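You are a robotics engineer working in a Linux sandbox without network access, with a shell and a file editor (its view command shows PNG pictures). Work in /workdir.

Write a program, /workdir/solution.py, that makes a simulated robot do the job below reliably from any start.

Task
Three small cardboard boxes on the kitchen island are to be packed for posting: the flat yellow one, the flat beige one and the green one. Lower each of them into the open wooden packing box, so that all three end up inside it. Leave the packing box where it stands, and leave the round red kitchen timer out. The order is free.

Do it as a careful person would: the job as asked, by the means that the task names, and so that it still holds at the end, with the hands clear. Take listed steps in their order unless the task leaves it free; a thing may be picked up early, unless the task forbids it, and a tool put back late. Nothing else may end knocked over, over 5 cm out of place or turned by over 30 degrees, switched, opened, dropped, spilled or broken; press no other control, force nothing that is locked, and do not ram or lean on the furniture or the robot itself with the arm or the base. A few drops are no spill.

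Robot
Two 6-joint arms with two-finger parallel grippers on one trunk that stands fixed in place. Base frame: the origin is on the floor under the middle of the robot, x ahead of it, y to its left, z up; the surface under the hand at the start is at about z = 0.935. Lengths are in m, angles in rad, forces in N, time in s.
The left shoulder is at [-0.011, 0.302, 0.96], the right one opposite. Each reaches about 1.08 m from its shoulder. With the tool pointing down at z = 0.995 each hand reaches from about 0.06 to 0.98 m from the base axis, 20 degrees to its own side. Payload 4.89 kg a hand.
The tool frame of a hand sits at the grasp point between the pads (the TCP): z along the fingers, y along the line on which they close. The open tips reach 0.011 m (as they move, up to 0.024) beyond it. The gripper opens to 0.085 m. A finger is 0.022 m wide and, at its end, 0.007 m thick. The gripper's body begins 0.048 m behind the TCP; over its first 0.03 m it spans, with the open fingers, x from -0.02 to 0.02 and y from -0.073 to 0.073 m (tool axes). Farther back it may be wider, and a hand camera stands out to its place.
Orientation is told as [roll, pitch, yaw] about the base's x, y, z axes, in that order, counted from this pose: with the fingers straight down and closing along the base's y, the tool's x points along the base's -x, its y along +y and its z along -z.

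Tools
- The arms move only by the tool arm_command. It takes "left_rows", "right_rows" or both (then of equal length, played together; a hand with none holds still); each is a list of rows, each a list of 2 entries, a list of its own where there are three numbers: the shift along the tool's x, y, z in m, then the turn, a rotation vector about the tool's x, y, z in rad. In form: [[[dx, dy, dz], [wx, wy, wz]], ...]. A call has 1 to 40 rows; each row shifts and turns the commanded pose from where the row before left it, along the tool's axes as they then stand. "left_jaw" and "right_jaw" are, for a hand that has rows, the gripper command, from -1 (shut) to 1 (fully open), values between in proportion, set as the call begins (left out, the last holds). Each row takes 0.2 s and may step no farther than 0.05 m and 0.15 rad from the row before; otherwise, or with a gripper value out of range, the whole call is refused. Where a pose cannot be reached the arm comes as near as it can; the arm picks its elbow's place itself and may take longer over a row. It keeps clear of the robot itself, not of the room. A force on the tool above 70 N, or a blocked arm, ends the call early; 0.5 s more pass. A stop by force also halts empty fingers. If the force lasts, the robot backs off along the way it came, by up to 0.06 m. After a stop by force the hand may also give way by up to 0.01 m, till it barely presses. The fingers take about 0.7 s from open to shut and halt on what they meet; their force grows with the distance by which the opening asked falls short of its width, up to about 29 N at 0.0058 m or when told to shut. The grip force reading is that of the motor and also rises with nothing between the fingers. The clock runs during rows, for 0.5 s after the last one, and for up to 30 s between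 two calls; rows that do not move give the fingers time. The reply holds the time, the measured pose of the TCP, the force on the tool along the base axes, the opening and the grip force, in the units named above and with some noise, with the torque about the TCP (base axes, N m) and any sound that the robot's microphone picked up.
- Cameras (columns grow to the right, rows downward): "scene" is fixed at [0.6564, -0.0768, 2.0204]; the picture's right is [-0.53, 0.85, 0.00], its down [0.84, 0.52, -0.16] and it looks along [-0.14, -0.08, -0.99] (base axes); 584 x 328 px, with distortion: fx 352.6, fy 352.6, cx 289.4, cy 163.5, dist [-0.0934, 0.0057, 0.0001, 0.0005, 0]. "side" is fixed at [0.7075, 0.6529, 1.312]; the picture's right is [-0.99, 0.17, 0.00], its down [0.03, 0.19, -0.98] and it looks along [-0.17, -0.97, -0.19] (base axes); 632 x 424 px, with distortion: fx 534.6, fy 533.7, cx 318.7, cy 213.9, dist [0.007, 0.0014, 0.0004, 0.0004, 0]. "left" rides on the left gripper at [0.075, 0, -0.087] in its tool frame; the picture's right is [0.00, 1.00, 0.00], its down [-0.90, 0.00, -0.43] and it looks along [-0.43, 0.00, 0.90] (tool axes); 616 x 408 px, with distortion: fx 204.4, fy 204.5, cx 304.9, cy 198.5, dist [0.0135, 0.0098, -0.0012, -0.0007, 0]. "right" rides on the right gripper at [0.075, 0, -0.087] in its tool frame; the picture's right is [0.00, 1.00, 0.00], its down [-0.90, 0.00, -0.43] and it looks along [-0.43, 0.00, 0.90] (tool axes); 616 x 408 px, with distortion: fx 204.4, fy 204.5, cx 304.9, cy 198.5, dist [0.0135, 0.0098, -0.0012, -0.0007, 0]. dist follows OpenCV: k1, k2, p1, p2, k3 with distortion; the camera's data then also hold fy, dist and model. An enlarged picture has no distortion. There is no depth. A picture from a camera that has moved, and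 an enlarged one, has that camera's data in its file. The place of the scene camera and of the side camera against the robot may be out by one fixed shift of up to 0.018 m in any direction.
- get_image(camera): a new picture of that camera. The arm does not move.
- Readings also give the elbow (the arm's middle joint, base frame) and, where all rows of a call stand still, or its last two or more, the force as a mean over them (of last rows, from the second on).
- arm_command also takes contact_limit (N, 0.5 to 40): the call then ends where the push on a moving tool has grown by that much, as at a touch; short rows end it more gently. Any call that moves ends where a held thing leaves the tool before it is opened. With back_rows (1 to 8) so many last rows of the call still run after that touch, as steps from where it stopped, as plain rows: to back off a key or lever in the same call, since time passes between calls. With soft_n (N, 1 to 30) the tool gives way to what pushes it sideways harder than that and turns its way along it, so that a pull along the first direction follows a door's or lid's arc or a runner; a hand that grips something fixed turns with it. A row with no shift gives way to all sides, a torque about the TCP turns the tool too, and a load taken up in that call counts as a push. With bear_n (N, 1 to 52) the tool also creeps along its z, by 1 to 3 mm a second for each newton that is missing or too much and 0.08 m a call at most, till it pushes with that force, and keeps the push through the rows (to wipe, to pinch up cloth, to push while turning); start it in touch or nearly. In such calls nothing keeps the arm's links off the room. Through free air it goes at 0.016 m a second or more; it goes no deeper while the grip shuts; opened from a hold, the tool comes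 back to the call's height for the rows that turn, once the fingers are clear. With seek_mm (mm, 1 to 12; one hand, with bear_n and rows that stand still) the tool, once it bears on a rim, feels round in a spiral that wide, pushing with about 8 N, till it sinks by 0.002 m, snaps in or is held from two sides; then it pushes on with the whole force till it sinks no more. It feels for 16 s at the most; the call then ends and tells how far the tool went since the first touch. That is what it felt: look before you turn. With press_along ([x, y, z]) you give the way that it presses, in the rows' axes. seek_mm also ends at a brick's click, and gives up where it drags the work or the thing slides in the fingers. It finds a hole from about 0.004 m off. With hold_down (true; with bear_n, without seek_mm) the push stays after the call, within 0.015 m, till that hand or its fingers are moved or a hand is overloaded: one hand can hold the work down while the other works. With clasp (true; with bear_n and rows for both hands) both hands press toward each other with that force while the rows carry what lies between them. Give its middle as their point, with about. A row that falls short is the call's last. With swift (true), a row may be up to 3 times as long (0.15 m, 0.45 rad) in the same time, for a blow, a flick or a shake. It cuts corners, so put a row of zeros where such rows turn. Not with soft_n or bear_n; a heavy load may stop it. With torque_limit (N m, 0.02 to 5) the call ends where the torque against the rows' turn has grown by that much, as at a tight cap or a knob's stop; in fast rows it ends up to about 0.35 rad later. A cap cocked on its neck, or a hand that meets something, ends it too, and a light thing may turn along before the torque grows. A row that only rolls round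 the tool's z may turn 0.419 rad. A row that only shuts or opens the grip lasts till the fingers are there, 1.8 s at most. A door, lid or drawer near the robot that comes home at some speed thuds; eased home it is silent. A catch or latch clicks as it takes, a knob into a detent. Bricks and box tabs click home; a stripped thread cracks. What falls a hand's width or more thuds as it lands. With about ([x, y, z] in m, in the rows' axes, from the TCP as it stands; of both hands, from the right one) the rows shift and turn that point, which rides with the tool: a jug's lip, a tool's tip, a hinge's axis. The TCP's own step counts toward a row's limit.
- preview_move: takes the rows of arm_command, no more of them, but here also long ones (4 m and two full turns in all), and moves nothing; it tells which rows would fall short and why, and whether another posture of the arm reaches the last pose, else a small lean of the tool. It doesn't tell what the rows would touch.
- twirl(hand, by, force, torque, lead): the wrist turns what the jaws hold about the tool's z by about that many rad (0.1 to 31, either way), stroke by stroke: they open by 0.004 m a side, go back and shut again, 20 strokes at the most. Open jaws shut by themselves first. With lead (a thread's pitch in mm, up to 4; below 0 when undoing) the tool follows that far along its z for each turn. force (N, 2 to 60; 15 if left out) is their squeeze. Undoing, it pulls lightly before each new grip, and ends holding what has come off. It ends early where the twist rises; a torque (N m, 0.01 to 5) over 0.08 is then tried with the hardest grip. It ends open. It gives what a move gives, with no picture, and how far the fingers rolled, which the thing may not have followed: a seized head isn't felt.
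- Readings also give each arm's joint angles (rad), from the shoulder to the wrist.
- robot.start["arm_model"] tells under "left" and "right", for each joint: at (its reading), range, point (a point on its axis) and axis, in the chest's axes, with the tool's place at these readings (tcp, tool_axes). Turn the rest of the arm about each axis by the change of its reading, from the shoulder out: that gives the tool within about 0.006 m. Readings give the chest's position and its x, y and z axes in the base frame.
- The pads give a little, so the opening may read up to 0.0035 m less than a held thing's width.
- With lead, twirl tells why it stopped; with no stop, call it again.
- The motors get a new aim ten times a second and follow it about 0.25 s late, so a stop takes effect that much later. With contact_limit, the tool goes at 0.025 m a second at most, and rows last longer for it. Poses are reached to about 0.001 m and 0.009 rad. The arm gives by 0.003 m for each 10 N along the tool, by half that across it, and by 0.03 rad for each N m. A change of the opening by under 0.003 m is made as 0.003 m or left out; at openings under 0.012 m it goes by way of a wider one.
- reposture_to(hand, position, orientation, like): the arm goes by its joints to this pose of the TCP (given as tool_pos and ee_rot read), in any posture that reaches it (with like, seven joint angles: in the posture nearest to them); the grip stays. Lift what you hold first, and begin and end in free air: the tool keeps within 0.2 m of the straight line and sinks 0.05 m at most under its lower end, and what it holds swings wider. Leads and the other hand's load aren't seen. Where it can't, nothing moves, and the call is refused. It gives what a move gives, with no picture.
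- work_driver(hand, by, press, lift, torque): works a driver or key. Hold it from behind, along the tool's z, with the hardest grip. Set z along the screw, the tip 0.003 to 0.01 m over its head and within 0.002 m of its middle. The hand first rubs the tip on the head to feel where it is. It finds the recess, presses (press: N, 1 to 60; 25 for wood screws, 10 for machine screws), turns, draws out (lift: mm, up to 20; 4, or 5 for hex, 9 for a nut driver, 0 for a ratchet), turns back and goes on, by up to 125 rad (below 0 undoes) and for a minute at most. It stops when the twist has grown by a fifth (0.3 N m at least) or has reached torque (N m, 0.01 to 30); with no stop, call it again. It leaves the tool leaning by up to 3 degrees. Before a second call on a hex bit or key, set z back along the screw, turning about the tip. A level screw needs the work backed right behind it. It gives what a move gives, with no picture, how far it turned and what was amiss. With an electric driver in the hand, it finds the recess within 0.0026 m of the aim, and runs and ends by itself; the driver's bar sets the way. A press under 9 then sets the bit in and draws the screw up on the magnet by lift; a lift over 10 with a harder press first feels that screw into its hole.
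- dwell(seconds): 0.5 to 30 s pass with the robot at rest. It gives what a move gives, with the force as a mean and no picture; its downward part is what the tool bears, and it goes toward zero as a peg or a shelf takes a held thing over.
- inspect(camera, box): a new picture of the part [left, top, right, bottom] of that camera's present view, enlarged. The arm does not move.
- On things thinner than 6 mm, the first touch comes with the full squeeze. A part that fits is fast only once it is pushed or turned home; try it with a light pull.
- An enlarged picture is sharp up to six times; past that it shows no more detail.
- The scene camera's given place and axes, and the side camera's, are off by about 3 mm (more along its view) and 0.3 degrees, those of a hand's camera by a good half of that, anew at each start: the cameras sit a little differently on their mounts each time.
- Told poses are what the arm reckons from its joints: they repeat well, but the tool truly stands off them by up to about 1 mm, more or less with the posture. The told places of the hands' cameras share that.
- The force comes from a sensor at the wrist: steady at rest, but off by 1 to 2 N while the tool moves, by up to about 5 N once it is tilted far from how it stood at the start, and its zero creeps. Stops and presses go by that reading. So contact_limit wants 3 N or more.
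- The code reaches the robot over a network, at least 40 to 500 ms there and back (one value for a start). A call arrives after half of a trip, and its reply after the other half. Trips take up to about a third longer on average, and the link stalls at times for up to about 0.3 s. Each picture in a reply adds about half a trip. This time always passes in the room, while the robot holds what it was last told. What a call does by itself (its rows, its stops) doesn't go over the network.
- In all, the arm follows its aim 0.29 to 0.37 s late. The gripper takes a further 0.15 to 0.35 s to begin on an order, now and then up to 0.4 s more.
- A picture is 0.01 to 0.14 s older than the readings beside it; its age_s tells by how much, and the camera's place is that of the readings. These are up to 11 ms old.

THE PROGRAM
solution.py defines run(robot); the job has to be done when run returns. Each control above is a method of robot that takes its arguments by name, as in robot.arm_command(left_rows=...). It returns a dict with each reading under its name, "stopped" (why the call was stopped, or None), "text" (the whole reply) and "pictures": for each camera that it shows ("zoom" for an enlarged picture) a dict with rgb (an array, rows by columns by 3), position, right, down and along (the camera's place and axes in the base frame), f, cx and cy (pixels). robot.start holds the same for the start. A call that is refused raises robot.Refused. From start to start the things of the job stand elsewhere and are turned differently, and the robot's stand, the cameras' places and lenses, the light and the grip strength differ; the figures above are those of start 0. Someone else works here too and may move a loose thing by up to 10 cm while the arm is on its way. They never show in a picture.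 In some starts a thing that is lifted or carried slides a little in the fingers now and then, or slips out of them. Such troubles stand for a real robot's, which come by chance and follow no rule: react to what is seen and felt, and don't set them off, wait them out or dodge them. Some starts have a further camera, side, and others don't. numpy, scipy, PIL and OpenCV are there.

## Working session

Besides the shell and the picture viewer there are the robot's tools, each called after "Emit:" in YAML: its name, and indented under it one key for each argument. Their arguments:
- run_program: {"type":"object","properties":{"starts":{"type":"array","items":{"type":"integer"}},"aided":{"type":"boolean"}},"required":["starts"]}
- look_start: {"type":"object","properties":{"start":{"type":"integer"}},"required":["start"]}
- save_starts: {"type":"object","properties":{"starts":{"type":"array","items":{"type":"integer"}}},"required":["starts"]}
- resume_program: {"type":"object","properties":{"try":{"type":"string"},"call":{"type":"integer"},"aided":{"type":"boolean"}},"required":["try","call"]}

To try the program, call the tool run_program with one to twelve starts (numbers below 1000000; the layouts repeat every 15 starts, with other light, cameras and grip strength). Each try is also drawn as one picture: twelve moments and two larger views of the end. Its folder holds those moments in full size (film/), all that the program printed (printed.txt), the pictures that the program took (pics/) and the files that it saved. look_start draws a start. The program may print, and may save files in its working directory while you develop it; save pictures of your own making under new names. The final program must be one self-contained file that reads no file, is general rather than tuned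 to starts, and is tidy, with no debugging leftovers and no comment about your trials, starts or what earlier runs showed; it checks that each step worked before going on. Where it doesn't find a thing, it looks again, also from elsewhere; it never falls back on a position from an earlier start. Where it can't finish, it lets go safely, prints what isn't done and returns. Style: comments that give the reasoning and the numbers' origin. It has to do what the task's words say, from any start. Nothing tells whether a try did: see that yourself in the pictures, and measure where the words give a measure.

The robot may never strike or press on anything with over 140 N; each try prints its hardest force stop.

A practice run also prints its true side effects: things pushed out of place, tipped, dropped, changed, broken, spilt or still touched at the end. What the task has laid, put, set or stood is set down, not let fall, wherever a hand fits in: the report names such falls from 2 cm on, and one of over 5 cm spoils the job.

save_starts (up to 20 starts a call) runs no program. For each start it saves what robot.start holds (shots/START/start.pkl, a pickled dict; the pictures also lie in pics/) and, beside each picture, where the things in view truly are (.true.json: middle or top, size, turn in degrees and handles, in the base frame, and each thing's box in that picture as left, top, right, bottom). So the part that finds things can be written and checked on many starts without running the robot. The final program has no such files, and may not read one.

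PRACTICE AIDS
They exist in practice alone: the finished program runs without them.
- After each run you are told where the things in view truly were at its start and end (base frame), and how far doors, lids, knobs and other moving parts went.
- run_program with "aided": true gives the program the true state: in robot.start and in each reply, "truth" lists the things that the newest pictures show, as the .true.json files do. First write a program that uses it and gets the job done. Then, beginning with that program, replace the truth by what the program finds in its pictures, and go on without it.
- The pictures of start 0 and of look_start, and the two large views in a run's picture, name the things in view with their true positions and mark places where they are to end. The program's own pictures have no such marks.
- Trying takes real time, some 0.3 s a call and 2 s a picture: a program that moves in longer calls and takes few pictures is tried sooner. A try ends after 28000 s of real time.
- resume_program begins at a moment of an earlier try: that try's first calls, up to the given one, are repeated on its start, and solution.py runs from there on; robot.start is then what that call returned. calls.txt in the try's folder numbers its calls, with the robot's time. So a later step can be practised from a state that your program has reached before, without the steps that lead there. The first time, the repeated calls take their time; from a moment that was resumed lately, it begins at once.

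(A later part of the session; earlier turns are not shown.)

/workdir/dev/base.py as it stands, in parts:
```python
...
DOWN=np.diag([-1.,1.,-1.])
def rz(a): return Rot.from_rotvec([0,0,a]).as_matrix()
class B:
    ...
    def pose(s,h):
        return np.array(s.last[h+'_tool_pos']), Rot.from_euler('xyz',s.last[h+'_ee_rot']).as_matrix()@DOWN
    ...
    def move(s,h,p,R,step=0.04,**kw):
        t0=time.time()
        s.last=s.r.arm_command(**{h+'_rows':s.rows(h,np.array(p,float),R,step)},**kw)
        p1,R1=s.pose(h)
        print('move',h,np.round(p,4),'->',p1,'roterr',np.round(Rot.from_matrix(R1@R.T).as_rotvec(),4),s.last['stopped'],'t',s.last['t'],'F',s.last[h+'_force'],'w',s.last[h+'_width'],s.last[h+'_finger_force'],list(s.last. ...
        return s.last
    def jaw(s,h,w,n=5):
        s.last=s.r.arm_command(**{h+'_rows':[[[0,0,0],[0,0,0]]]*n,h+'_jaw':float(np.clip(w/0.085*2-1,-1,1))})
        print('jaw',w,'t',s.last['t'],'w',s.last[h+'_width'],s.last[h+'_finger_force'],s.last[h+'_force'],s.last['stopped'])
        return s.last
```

Emit:
run_program:
  starts: [0]
  aided: true

```text
start 0: the program ran to its end; ended at 40 s after 31 calls; force stops 0; side effects: none; picture: runs/002_start0/film.png
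truly, at the start (base frame, m): seed box middle [0.59, -0.257, 0.946], turned -122.0 degrees; comb box middle [0.876, -0.198, 0.985], turned 0.0 degrees; seed box middle [0.687, -0.435, 0.946], turned -72.0 degrees; stock cube box middle [0.52, -0.025, 0.971], turned -134.0 degrees
truly, at the end (base frame, m): seed box middle [0.594, -0.16, 0.946], turned -88.0 degrees; comb box middle [0.876, -0.198, 0.985], turned 0.0 degrees; seed box middle [0.687, -0.435, 0.946], turned -72.0 degrees; stock cube box middle [0.52, -0.025, 0.971], turned -134.0 degrees; dial middle [0.78, 0.006, 0.983], turned to 0.0 degrees (shut 0.0, open 355.0); kitchen timer middle [0.78, 0.006, 0.952], turned -90.0 degrees
truly, parts that move: dial turns from 0 (shut) to 355 (open) degrees: 0 at the start, 0 to 0 on the way, 0 at the end; island upper left drawer slides from 0 (shut) to 440 (open) mm: 0 at the start, 0 to 0 on the way, 0 at the end; island upper right drawer slides from 0 (shut) to 440 (open) mm: 0 at the start, 0 to 0 on the way, 0 at the end
0.257  1.08 ] -> [ 0.5907 -0.2573  1.0791] roterr [ 0.0011  0.0017 -0.0005] None t 20.1 F [-0.2, -0.1, -0.3] w 0.0576 24.6 [] 3.6
move right [0.6  0.1  1.08] -> [ 0.5947 -0.1173  1.0799] roterr [-4.0000e-04  3.0000e-03 -1.2948e+00] stopped in row 8 (right hand): the held thing left the tool; the commanded pose is now the measured one t 22.5 F [-0.6, 0.3, 0.5] w 0.0056 0.1 [] 5.1
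move right [0.6  0.1  1.08] -> [0.6002 0.0999 1.0794] roterr [-0.002  0.005  0.002] None t 24.5 F [-0.3, -0.5, 0.1] w 0.0 22.9 [] 3.7
move right [ 0.6  -0.2   1.08] -> [ 0.5988 -0.2001  1.08  ] roterr [ 0.003  -0.     -0.0032] None t 28.2 F [-0.3, -0.1, -0.2] w 0.0 23.1 [] 7.0
{'stopped': None, 'text': 'every row is in reach', 'every row is in reach': '', 'truth': [{'name': 'seed box', 'centre': [0.594, -0.16, 0.946], 'size': [0.06, 0.084, 0.022], 'yaw': -88.0, 'tilt': 0, 'foot_top_z': [0.935, 0.957]}, {'name': 'comb box', 'centre': [0.876, -0.198, 0.985], 'size': [0.2, 0.12, 0.1], 'yaw': 0.0, 'tilt': 0, 'foot_top_z': [0.935, 1.035]}, {'name': 'seed box', 'centre': [0.687, -0.435, 0.946], 'size': [0.06, 0.084, 0.022], 'yaw': -72.0, 'tilt': 0, 'foot_top_z': [0.935, 0.957]}, {'name': 'stock cube box', 'centre': [0.52, -0.025, 0.971], 'size': [0.088, 0.024, 0.072], 'yaw': -134.0, 'tilt': 0, 'foot_top_z': [0.935, 1.007]}, {'name': 'dial', 'centre': [0.78, 0.006, 0.983], 'moves': 'turns', 'axis': [0.0, 0.0, -1.0], 'pivot': [0.78, 0.006, 0.974], 'now': 0.0, 'shut_open': [0.0, 355.0]}, {'name': 'kitchen timer', 'centre': [0.78, 0.006, 0.952], 'size': [0.062, 0.062, 0.034], 'yaw': -90.0, 'tilt': 0, 'foot_top_z': [0.935, 0.969]}], 'pictures': {}}
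right hand would fall short: row 15, 16, 17, 18, 19, 20, 21, 22, 23, 24, 25, 26 (row 15: joint 3 at its end (1 is at the shoulder); short by 0.012 m and 0.0 rad; no clear posture reaches the last pose from here)
move right [ 0.866 -0.198  1.08 ] -> [ 0.8653 -0.1971  1.0821] roterr [ 0.002  -0.     -0.0022] None t 30.5 F [-0.4, 0.0, -0.1] w 0.0 22.8 [] 4.1
move right [ 0.866 -0.198  0.95 ] -> [ 0.8669 -0.1995  0.9687] roterr [-0.005  -0.004  -0.0012] stopped in row 4 (right hand): the force on the tool changed by as much as was asked; the commanded pose now lies on the row's line, as far along as the tool got t 36.2 F [-1.3, -0.2, 1.7] w 0.0 23.3 [] 10.8
jaw 0.07 t 39.0 w 0.0701 0.0 [0.0, 0.2, 0.2] None
move right [ 0.866 -0.198  1.08 ] -> [ 0.8658 -0.1983  1.0797] roterr [ 0.002  -0.002  -0.0012] None t 40.2 F [-0.4, 0.2, -0.3] w 0.0701 0.1 [] 2.1
```

```bash
cd /workdir/runs/002_start0; ls . pics film; cut -c1-420 printed.txt | head -60; head -12 calls.txt | cut -c1-200
```

```text
.:
calls.txt
film
film.png
pics
printed.txt
solution.py

film:
00_0s.png
01_6s.png
02_6s.png
03_12s.png
04_18s.png
05_18s.png
06_25s.png
07_25s.png
08_30s.png
09_36s.png
10_36s.png
11_40s.png

pics:
000_left.json
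000_left.png
000_right.json
000_right.png
000_scene.json
000_scene.png
000_side.json
000_side.png
002_right.json
002_right.png
003_zoom.json
003_zoom.png
004_zoom.json
004_zoom.png
009_right.json
009_right.png
017_right.json
017_right.png
019_right.json
019_right.png
021_zoom.json
021_zoom.png
024_zoom.json
024_zoom.png
030_right.json
030_right.png
033_right.json
033_right.png
034_zoom.json
034_zoom.png
037_right.json
037_right.png
[{'name': 'seed box', 'centre': [0.59, -0.257, 0.946], 'size': [0.06, 0.084, 0.022], 'yaw': -122.0, 'tilt': 0, 'foot_top_z': [0.935, 0.957]}, {'name': 'comb box', 'centre': [0.876, -0.198, 0.985], 'size': [0.2, 0.12, 0.1], 'yaw': 0.0, 'tilt': 0, 'foot_top_z': [0.935, 1.035]}, {'name': 'seed box', 'centre': [0.687, -0.435, 0.946], 'size': [0.06, 0.084, 0.022], 'yaw': -72.0, 'tilt': 0, 'foot_top_z': [0.935, 0.957]}, {'
move right [ 0.59  -0.257  1.1  ] -> [ 0.5902 -0.2568  1.0996] roterr [-0.0039  0.0013 -0.0005] None t 2.3 F [-0.7, -0.2, 0.6] w 0.0852 0.1 [] 3.4
t: 2.3
left_tool_pos: [0.382, 0.0702, 1.2256]
left_ee_rot: [0.002, 0.002, 0.001]
left_force: [0.0, -0.1, 0.0]
left_wrist_torque: [0.02, -0.01, 0.0]
left_width: 0.0852
left_finger_force: 0.1
left_joint angles: [0.541, -0.063, 0.0, 1.419, 1.354, 1.571, 0.543]
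left_elbow: [0.0341, 0.4279, 1.3839]
right_tool_pos: [0.5902, -0.2568, 1.0996]
right_ee_rot: [-0.004, -0.001, -0.559]
right_force: [-0.7, -0.2, 0.6]
right_wrist_torque: [0.03, -0.09, 0.01]
right_width: 0.0852
right_finger_force: 0.1
right_joint angles: [0.056, 0.115, 0.0, 1.559, 1.672, 1.574, 0.614]
right_elbow: [0.109, -0.4099, 1.3821]
right joints allow a turn about the tool's z of: [2.443, -3.665]
chest position: [-0.0001, -0.0, 0.96]
chest axes: [[1.0, 0.0001, 0.0001], [-0.0001, 1.0, 0.0], [-0.0001, 0.0, 1.0]]
dict_keys(['stopped', 'text', 't', 'left_tool_pos', 'left_ee_rot', 'left_force', 'left_wrist_torque', 'left_width', 'left_finger_force', 'left_joint angles', 'left_elbow', 'right_tool_pos', 'right_ee_rot', 'right_force', 'right_wrist_torque', 'right_width', 'right_finger_force', 'right_joint angles', 'right_elbow', "right joints allow a turn about the tool's z of", 'chest position', 'chest axes', 'truth', 'pictures']
taken dict_keys(['stopped', 'text', 'taken', 'truth', 'pictures'])
2.95 times; it has an f, cx and cy of its own
{'position': array([ 0.5263, -0.2167,  1.1872]), 'right': array([ 5.299e-01,  8.480e-01, -5.000e-04]), 'down': array([ 0.7659, -0.4784,  0.4294]), 'along': array([ 0.3639, -0.2279, -0.9031]), 'f': 602.3, 'cx': 307.3, 'cy': 288.4, 'age_s': 0.029, 'rgb': (411, 616, 3)}
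{'position': array([ 0.6564, -0.0768,  2.0204]), 'right': array([-0.5256,  0.8507,  0.    ]), 'down': array([ 0.8397,  0.5188, -0.1608]), 'along': array([-0.1368, -0.0845, -0.987 ]), 'f': 589.7, 'cx': 343.5, 'cy': 56.7, 'age_s': 0.022, 'rgb': (327, 584, 3)}
jaw 0.075 t 4.8 w 0.0751 0.1 [-0.6, -0.1, 0.0] None
move right [ 0.59  -0.257  0.99 ] -> [ 0.5895 -0.2582  0.9901] roterr [ 0.0011  0.0017 -0.0005] None t 6.0 F [-0.6, 0.6, 0.8] w 0.0751 0.1 [] 1.9
move right [ 0.59  -0.257  0.959] -> [ 0.5904 -0.2571  0.9585] roterr [ 0.0011  0.0017 -0.0005] None t 7.9 F [0.0, -0.4, 0.4] w 0.0751 0.0 [] 3.1
jaw 0.066 t 10.2 w 0.0665 0.0 [0.3, 0.1, 0.0] None
jaw 0.062 t 12.1 w 0.0619 0.1 [0.2, 0.0, 0.3] None
jaw 0.058 t 14.7 w 0.0595 4.1 [0.2, 0.0, 0.4] None
jaw 0.054 t 16.8 w 0.0588 18.8 [0.1, -0.4, 0.7] None
jaw 0.0 t 18.5 w 0.0576 24.2 [0.0, 0.0, 1.0] None
move right [ 0.59  -0.257  1.08 ] -> [ 0.5907 -0.2573  1.0791] roterr [ 0.0011  0.0017 -0.0005] None t 20.1 F [-0.2, -0.1, -0.3] w 0.0576 24.6 [] 3.6
move right [0.6  0.1  1.08] -> [ 0.5947 -0.1173  1.0799] roterr [-4.0000e-04  3.0000e-03 -1.2948e+00] stopped in row 8 (right hand): the held thing left the tool; the commanded pose is now the measured one t 22.5 F [-0.6, 0.3, 0.5] w 0.0056 0.1 [] 5.1
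move right [0.6  0.1  1.08] -> [0.6002 0.0999 1.0794] roterr [-0.002  0.005  0.002] None t 24.5 F [-0.3, -0.5, 0.1] w 0.0 22.9 [] 3.7
move right [ 0.6  -0.2   1.08] -> [ 0.5988 -0.2001  1.08  ] roterr [ 0.003  -0.     -0.0032] None t 28.2 F [-0.3, -0.1, -0.2] w 0.0 23.1 [] 7.0
{'stopped': None, 'text': 'every row is in reach', 'every row is in reach': '', 'truth': [{'name': 'seed box', 'centre': [0.594, -0.16, 0.946], 'size': [0.06, 0.084, 0.022], 'yaw': -88.0, 'tilt': 0, 'foot_top_z': [0.935, 0.957]}, {'name': 'comb box', 'centre': [0.876, -0.198, 0.985], 'size': [0.2, 0.12, 0.1], 'yaw': 0.0, 'tilt': 0, 'foot_top_z': [0.935, 1.035]}, {'name': 'seed box', 'centre': [0.687, -0.435, 0.946], 
right hand would fall short: row 15, 16, 17, 18, 19, 20, 21, 22, 23, 24, 25, 26 (row 15: joint 3 at its end (1 is at the shoulder); short by 0.012 m and 0.0 rad; no clear posture reaches the last pose from here)
move right [ 0.866 -0.198  1.08 ] -> [ 0.8653 -0.1971  1.0821] roterr [ 0.002  -0.     -0.0022] None t 30.5 F [-0.4, 0.0, -0.1] w 0.0 22.8 [] 4.1
move right [ 0.866 -0.198  0.95 ] -> [ 0.8669 -0.1995  0.9687] roterr [-0.005  -0.004  -0.0012] stopped in row 4 (right hand): the force on the tool changed by as much as was asked; the commanded pose now lies on the row's line, as far along as the tool got t 36.2 F [-1.3, -0.2, 1.7] w 0.0 23.3 [] 10.8
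jaw 0.07 t 39.0 w 0.0701 0.0 [0.0, 0.2, 0.2] None
move right [ 0.866 -0.198  1.08 ] -> [ 0.8658 -0.1983  1.0797] roterr [ 0.002  -0.002  -0.0012] None t 40.2 F [-0.4, 0.2, -0.3] w 0.0701 0.1 [] 2.1
1 2.3 s arm_command
2 2.4 s get_image
3 2.5 s inspect
4 2.6 s inspect
5 4.8 s arm_command
6 6.0 s arm_command
7 7.9 s arm_command
8 8.1 s get_image
9 10.2 s arm_command
10 12.1 s arm_command
11 14.7 s arm_command
12 16.8 s arm_command
```

View /workdir/runs/002_start0/film.png

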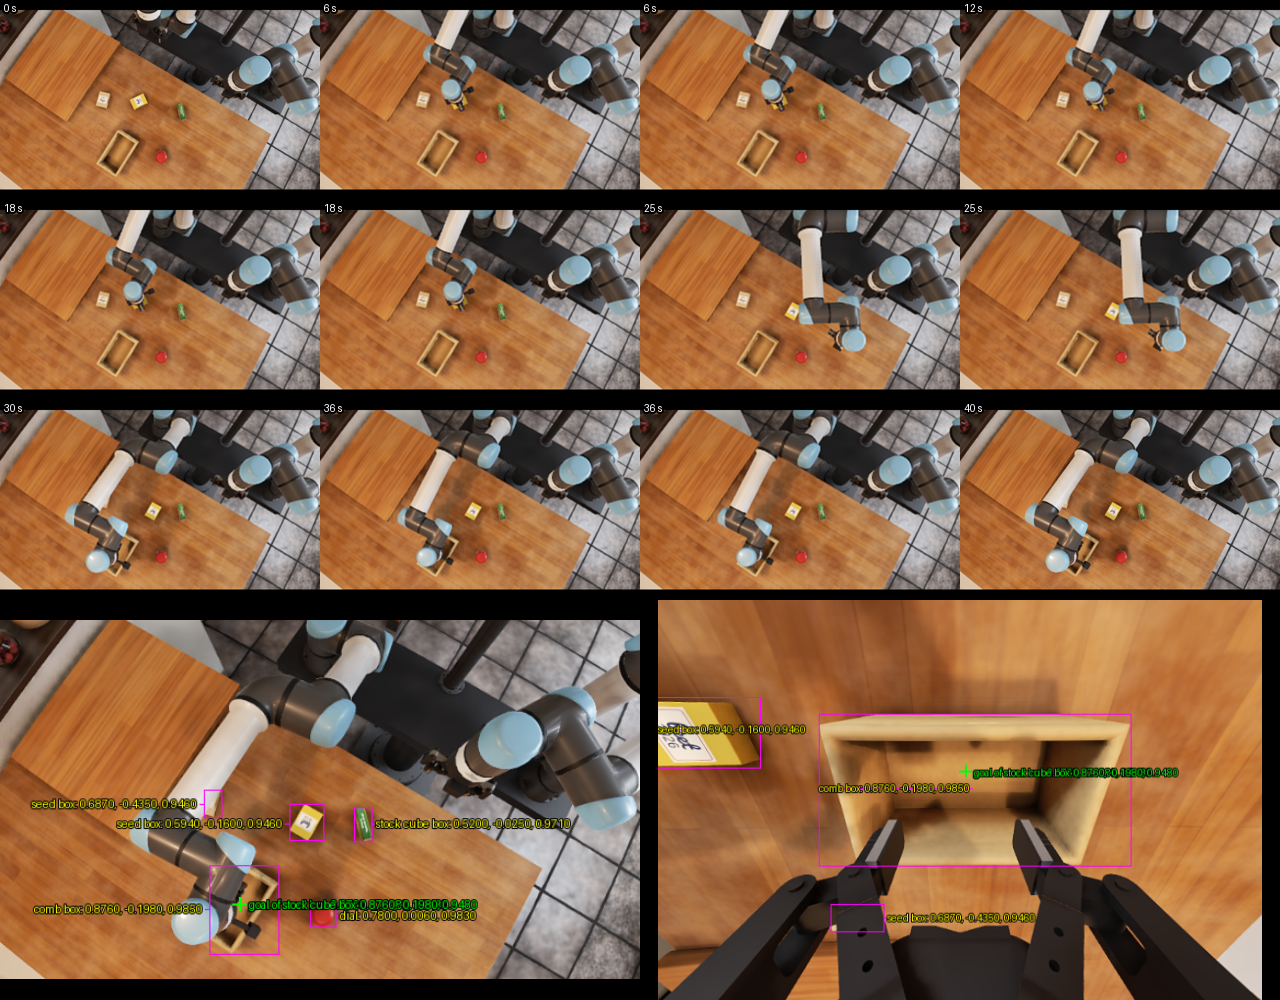

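```bash
cd /workdir/runs/002_start0/pics; python3 -c "
import cv2,numpy as np
fs=['002_right','003_zoom','004_zoom','009_right','019_right','030_right','021_zoom','024_zoom','034_zoom']
ims=[cv2.resize(cv2.imread(f+'.png'),(616,410)) for f in fs]
cv2.imwrite('/workdir/dev/m.png',np.vstack([np.hstack(ims[r*3:r*3+3]) for r in range(3)]))"; cat 021_zoom.json
```

```text
{"position": [0.7075, 0.6529, 1.312], "right": [-0.9851, 0.172, 0.0], "down": [0.0334, 0.1915, -0.9809], "along": [-0.1687, -0.9663, -0.1944], "f": 592.3, "cx": 274.2, "cy": 237.1, "age_s": 0.046}
```

View /workdir/dev/m.png

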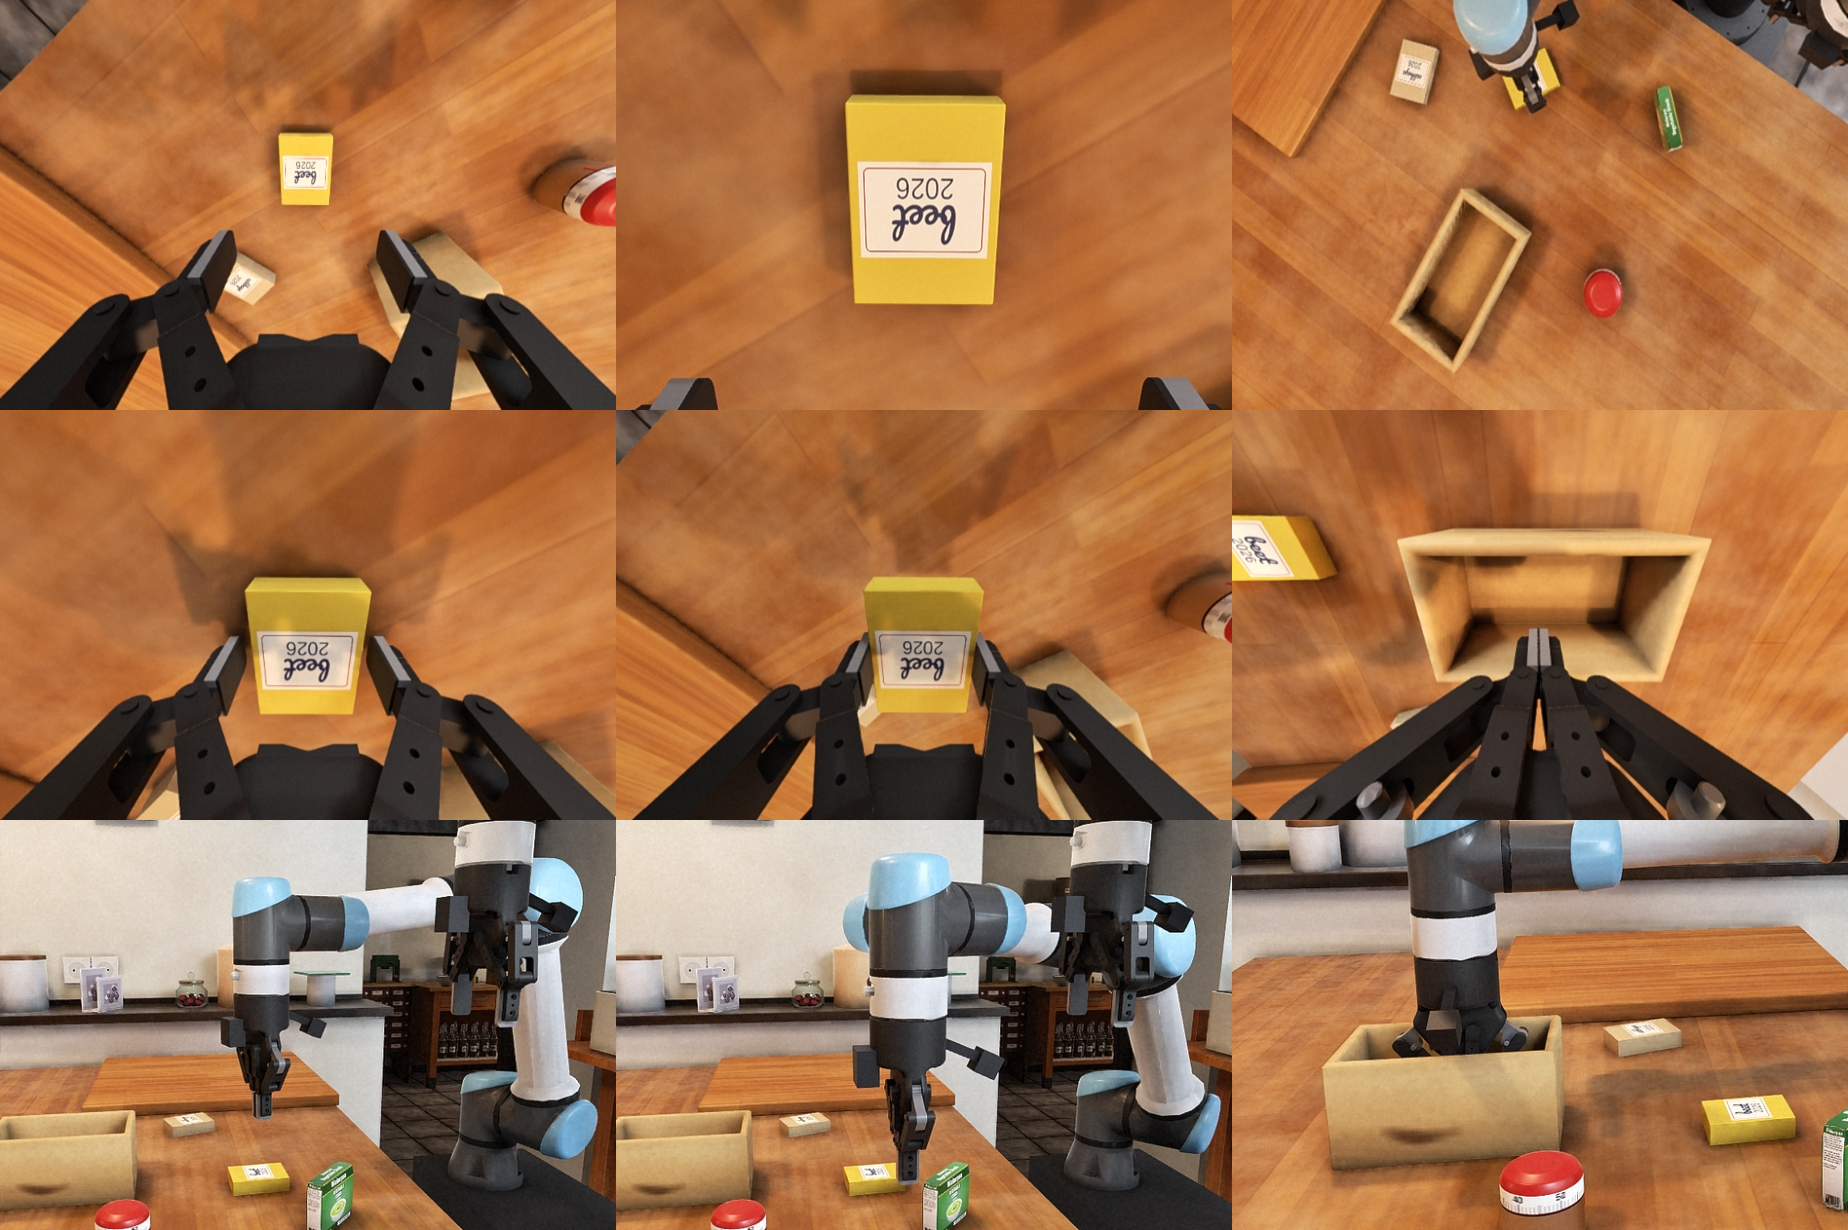

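```bash
cd /workdir; cat dev/base.py > solution.py; cat >> solution.py <<'E'
def run(robot):
    b=B(robot)
    h='left'
    cam=robot.start['pictures']['side']
    P=np.array([0.62,0.05,1.2])
    d=P-cam['position']; a=np.arctan2(d[1],d[0])+np.pi/2
    out=[]
    b.move('right',[0.3,-0.5,1.3],DOWN)
    for yaw,ws in [(a,[0.085]),(a-np.pi/2,[0.085,0.07,0.06,0.03])]:
        b.move(h,P,rz(yaw)@DOWN)
        for w in ws:
            b.jaw(h,w)
            z=robot.inspect(camera='side',box=[130,20,490,260])
            out.append((b.pose(h),z['pictures']['zoom'],w))
    b.move(h,P-[0,0,0.1],rz(a)@DOWN)
    z=robot.get_image(camera='side')
    pickle.dump(out,open('grip.pkl','wb'))
E
```

```text
(no output)
```

Emit:
run_program:
  starts: [0]
  aided: true

```text
start 0: the program ran to its end; ended at 22 s after 15 calls; force stops 0; side effects: none; picture: runs/003_start0/film.png
truly, at the start (base frame, m): seed box middle [0.59, -0.257, 0.946], turned -122.0 degrees; comb box middle [0.876, -0.198, 0.985], turned 0.0 degrees; seed box middle [0.687, -0.435, 0.946], turned -72.0 degrees; stock cube box middle [0.52, -0.025, 0.971], turned -134.0 degrees
truly, at the end (base frame, m): seed box middle [0.59, -0.257, 0.946], turned -122.0 degrees; comb box middle [0.876, -0.198, 0.985], turned 0.0 degrees; seed box middle [0.687, -0.435, 0.946], turned -72.0 degrees; stock cube box middle [0.52, -0.025, 0.971], turned -134.0 degrees; dial middle [0.78, 0.006, 0.983], turned to 0.0 degrees (shut 0.0, open 355.0); kitchen timer middle [0.78, 0.006, 0.952], turned -90.0 degrees; island upper left drawer middle [0.584, 0.044, 0.681], slid to 0.0 (shut 0.0, open 0.44)
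truly, parts that move: dial turns from 0 (shut) to 355 (open) degrees: 0 at the start, 0 to 0 on the way, 0 at the end; island upper left drawer slides from 0 (shut) to 440 (open) mm: 0 at the start, 0 to 0 on the way, 0 at the end
move right [ 0.3 -0.5  1.3] -> [ 0.3002 -0.4996  1.3004] roterr [ 0.003 -0.003  0.   ] None t 1.9 F [0.3, 0.8, 0.3] w 0.0852 0.1 [] 3.2
move left [0.62 0.05 1.2 ] -> [0.6202 0.0503 1.1999] roterr [-0.004   0.0006  0.0031] None t 4.0 F [0.2, 0.4, 0.3] w 0.0852 0.0 [] 3.6
jaw 0.085 t 5.7 w 0.0852 0.1 [0.4, 0.2, 0.1] None
move left [0.62 0.05 1.2 ] -> [0.6198 0.05   1.2   ] roterr [-0.0035  0.0036 -0.0071] None t 9.3 F [0.0, 0.2, 0.1] w 0.0852 0.2 [] 6.3
jaw 0.085 t 11.0 w 0.0852 0.1 [-0.1, 0.3, 0.1] None
jaw 0.07 t 13.2 w 0.0703 0.1 [-0.1, 0.2, 0.0] None
jaw 0.06 t 15.4 w 0.0604 0.1 [-0.1, 0.2, 0.0] None
jaw 0.03 t 17.8 w 0.0304 0.1 [-0.1, 0.2, 0.0] None
move left [0.62 0.05 1.1 ] -> [0.6203 0.0503 1.1011] roterr [0.     0.     0.0031] None t 21.4 F [0.2, 0.1, -0.1] w 0.0304 0.1 [] 5.5
```

```bash
cd /workdir; cat > dev/grip.py <<'E'
import pickle,numpy as np,cv2
out=pickle.load(open('runs/003_start0/grip.pkl','rb'))
ims=[]
for k,((p,R),c,w) in enumerate(out):
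    if k in (4,): continue
    ax=0 if k==0 else 1
    u=np.arange(-0.11,0.11,0.00035); z=np.arange(-0.22,0.04,0.00035)
    U,Z=np.meshgrid(u,z)
    P=p+U[...,None]*R[:,ax]+Z[...,None]*R[:,2]-c['position']
    d=P@c['along']
    im=cv2.remap(c['rgb'][...,::-1],(c['cx']+c['f']*(P@c['right'])/d).astype('f4'),(c['cy']+c['f']*(P@c['down'])/d).astype('f4'),cv2.INTER_CUBIC)
    im=(255*(im/255.)**0.6).astype('u1')
    for a in np.arange(-0.1,0.101,0.02):
        x=int((a+0.11)/0.00035); cv2.line(im,(x,0),(x,im.shape[0]),(0,255,0),1); cv2.putText(im,f'{a*1000:.0f}',(x,12),0,0.4,(0,0,255))
    for a in np.arange(-0.2,0.03,0.02):
        y=int((a+0.22)/0.00035); cv2.line(im,(0,y),(im.shape[1],y),(0,255,0),1); cv2.putText(im,f'{a*1000:.0f}',(0,y),0,0.4,(0,0,255))
    ims.append(im)
cv2.imwrite('dev/m.png',np.hstack([ims[0],ims[1],ims[3]]))
E
python3 dev/grip.py
```

```text
(no output)
```

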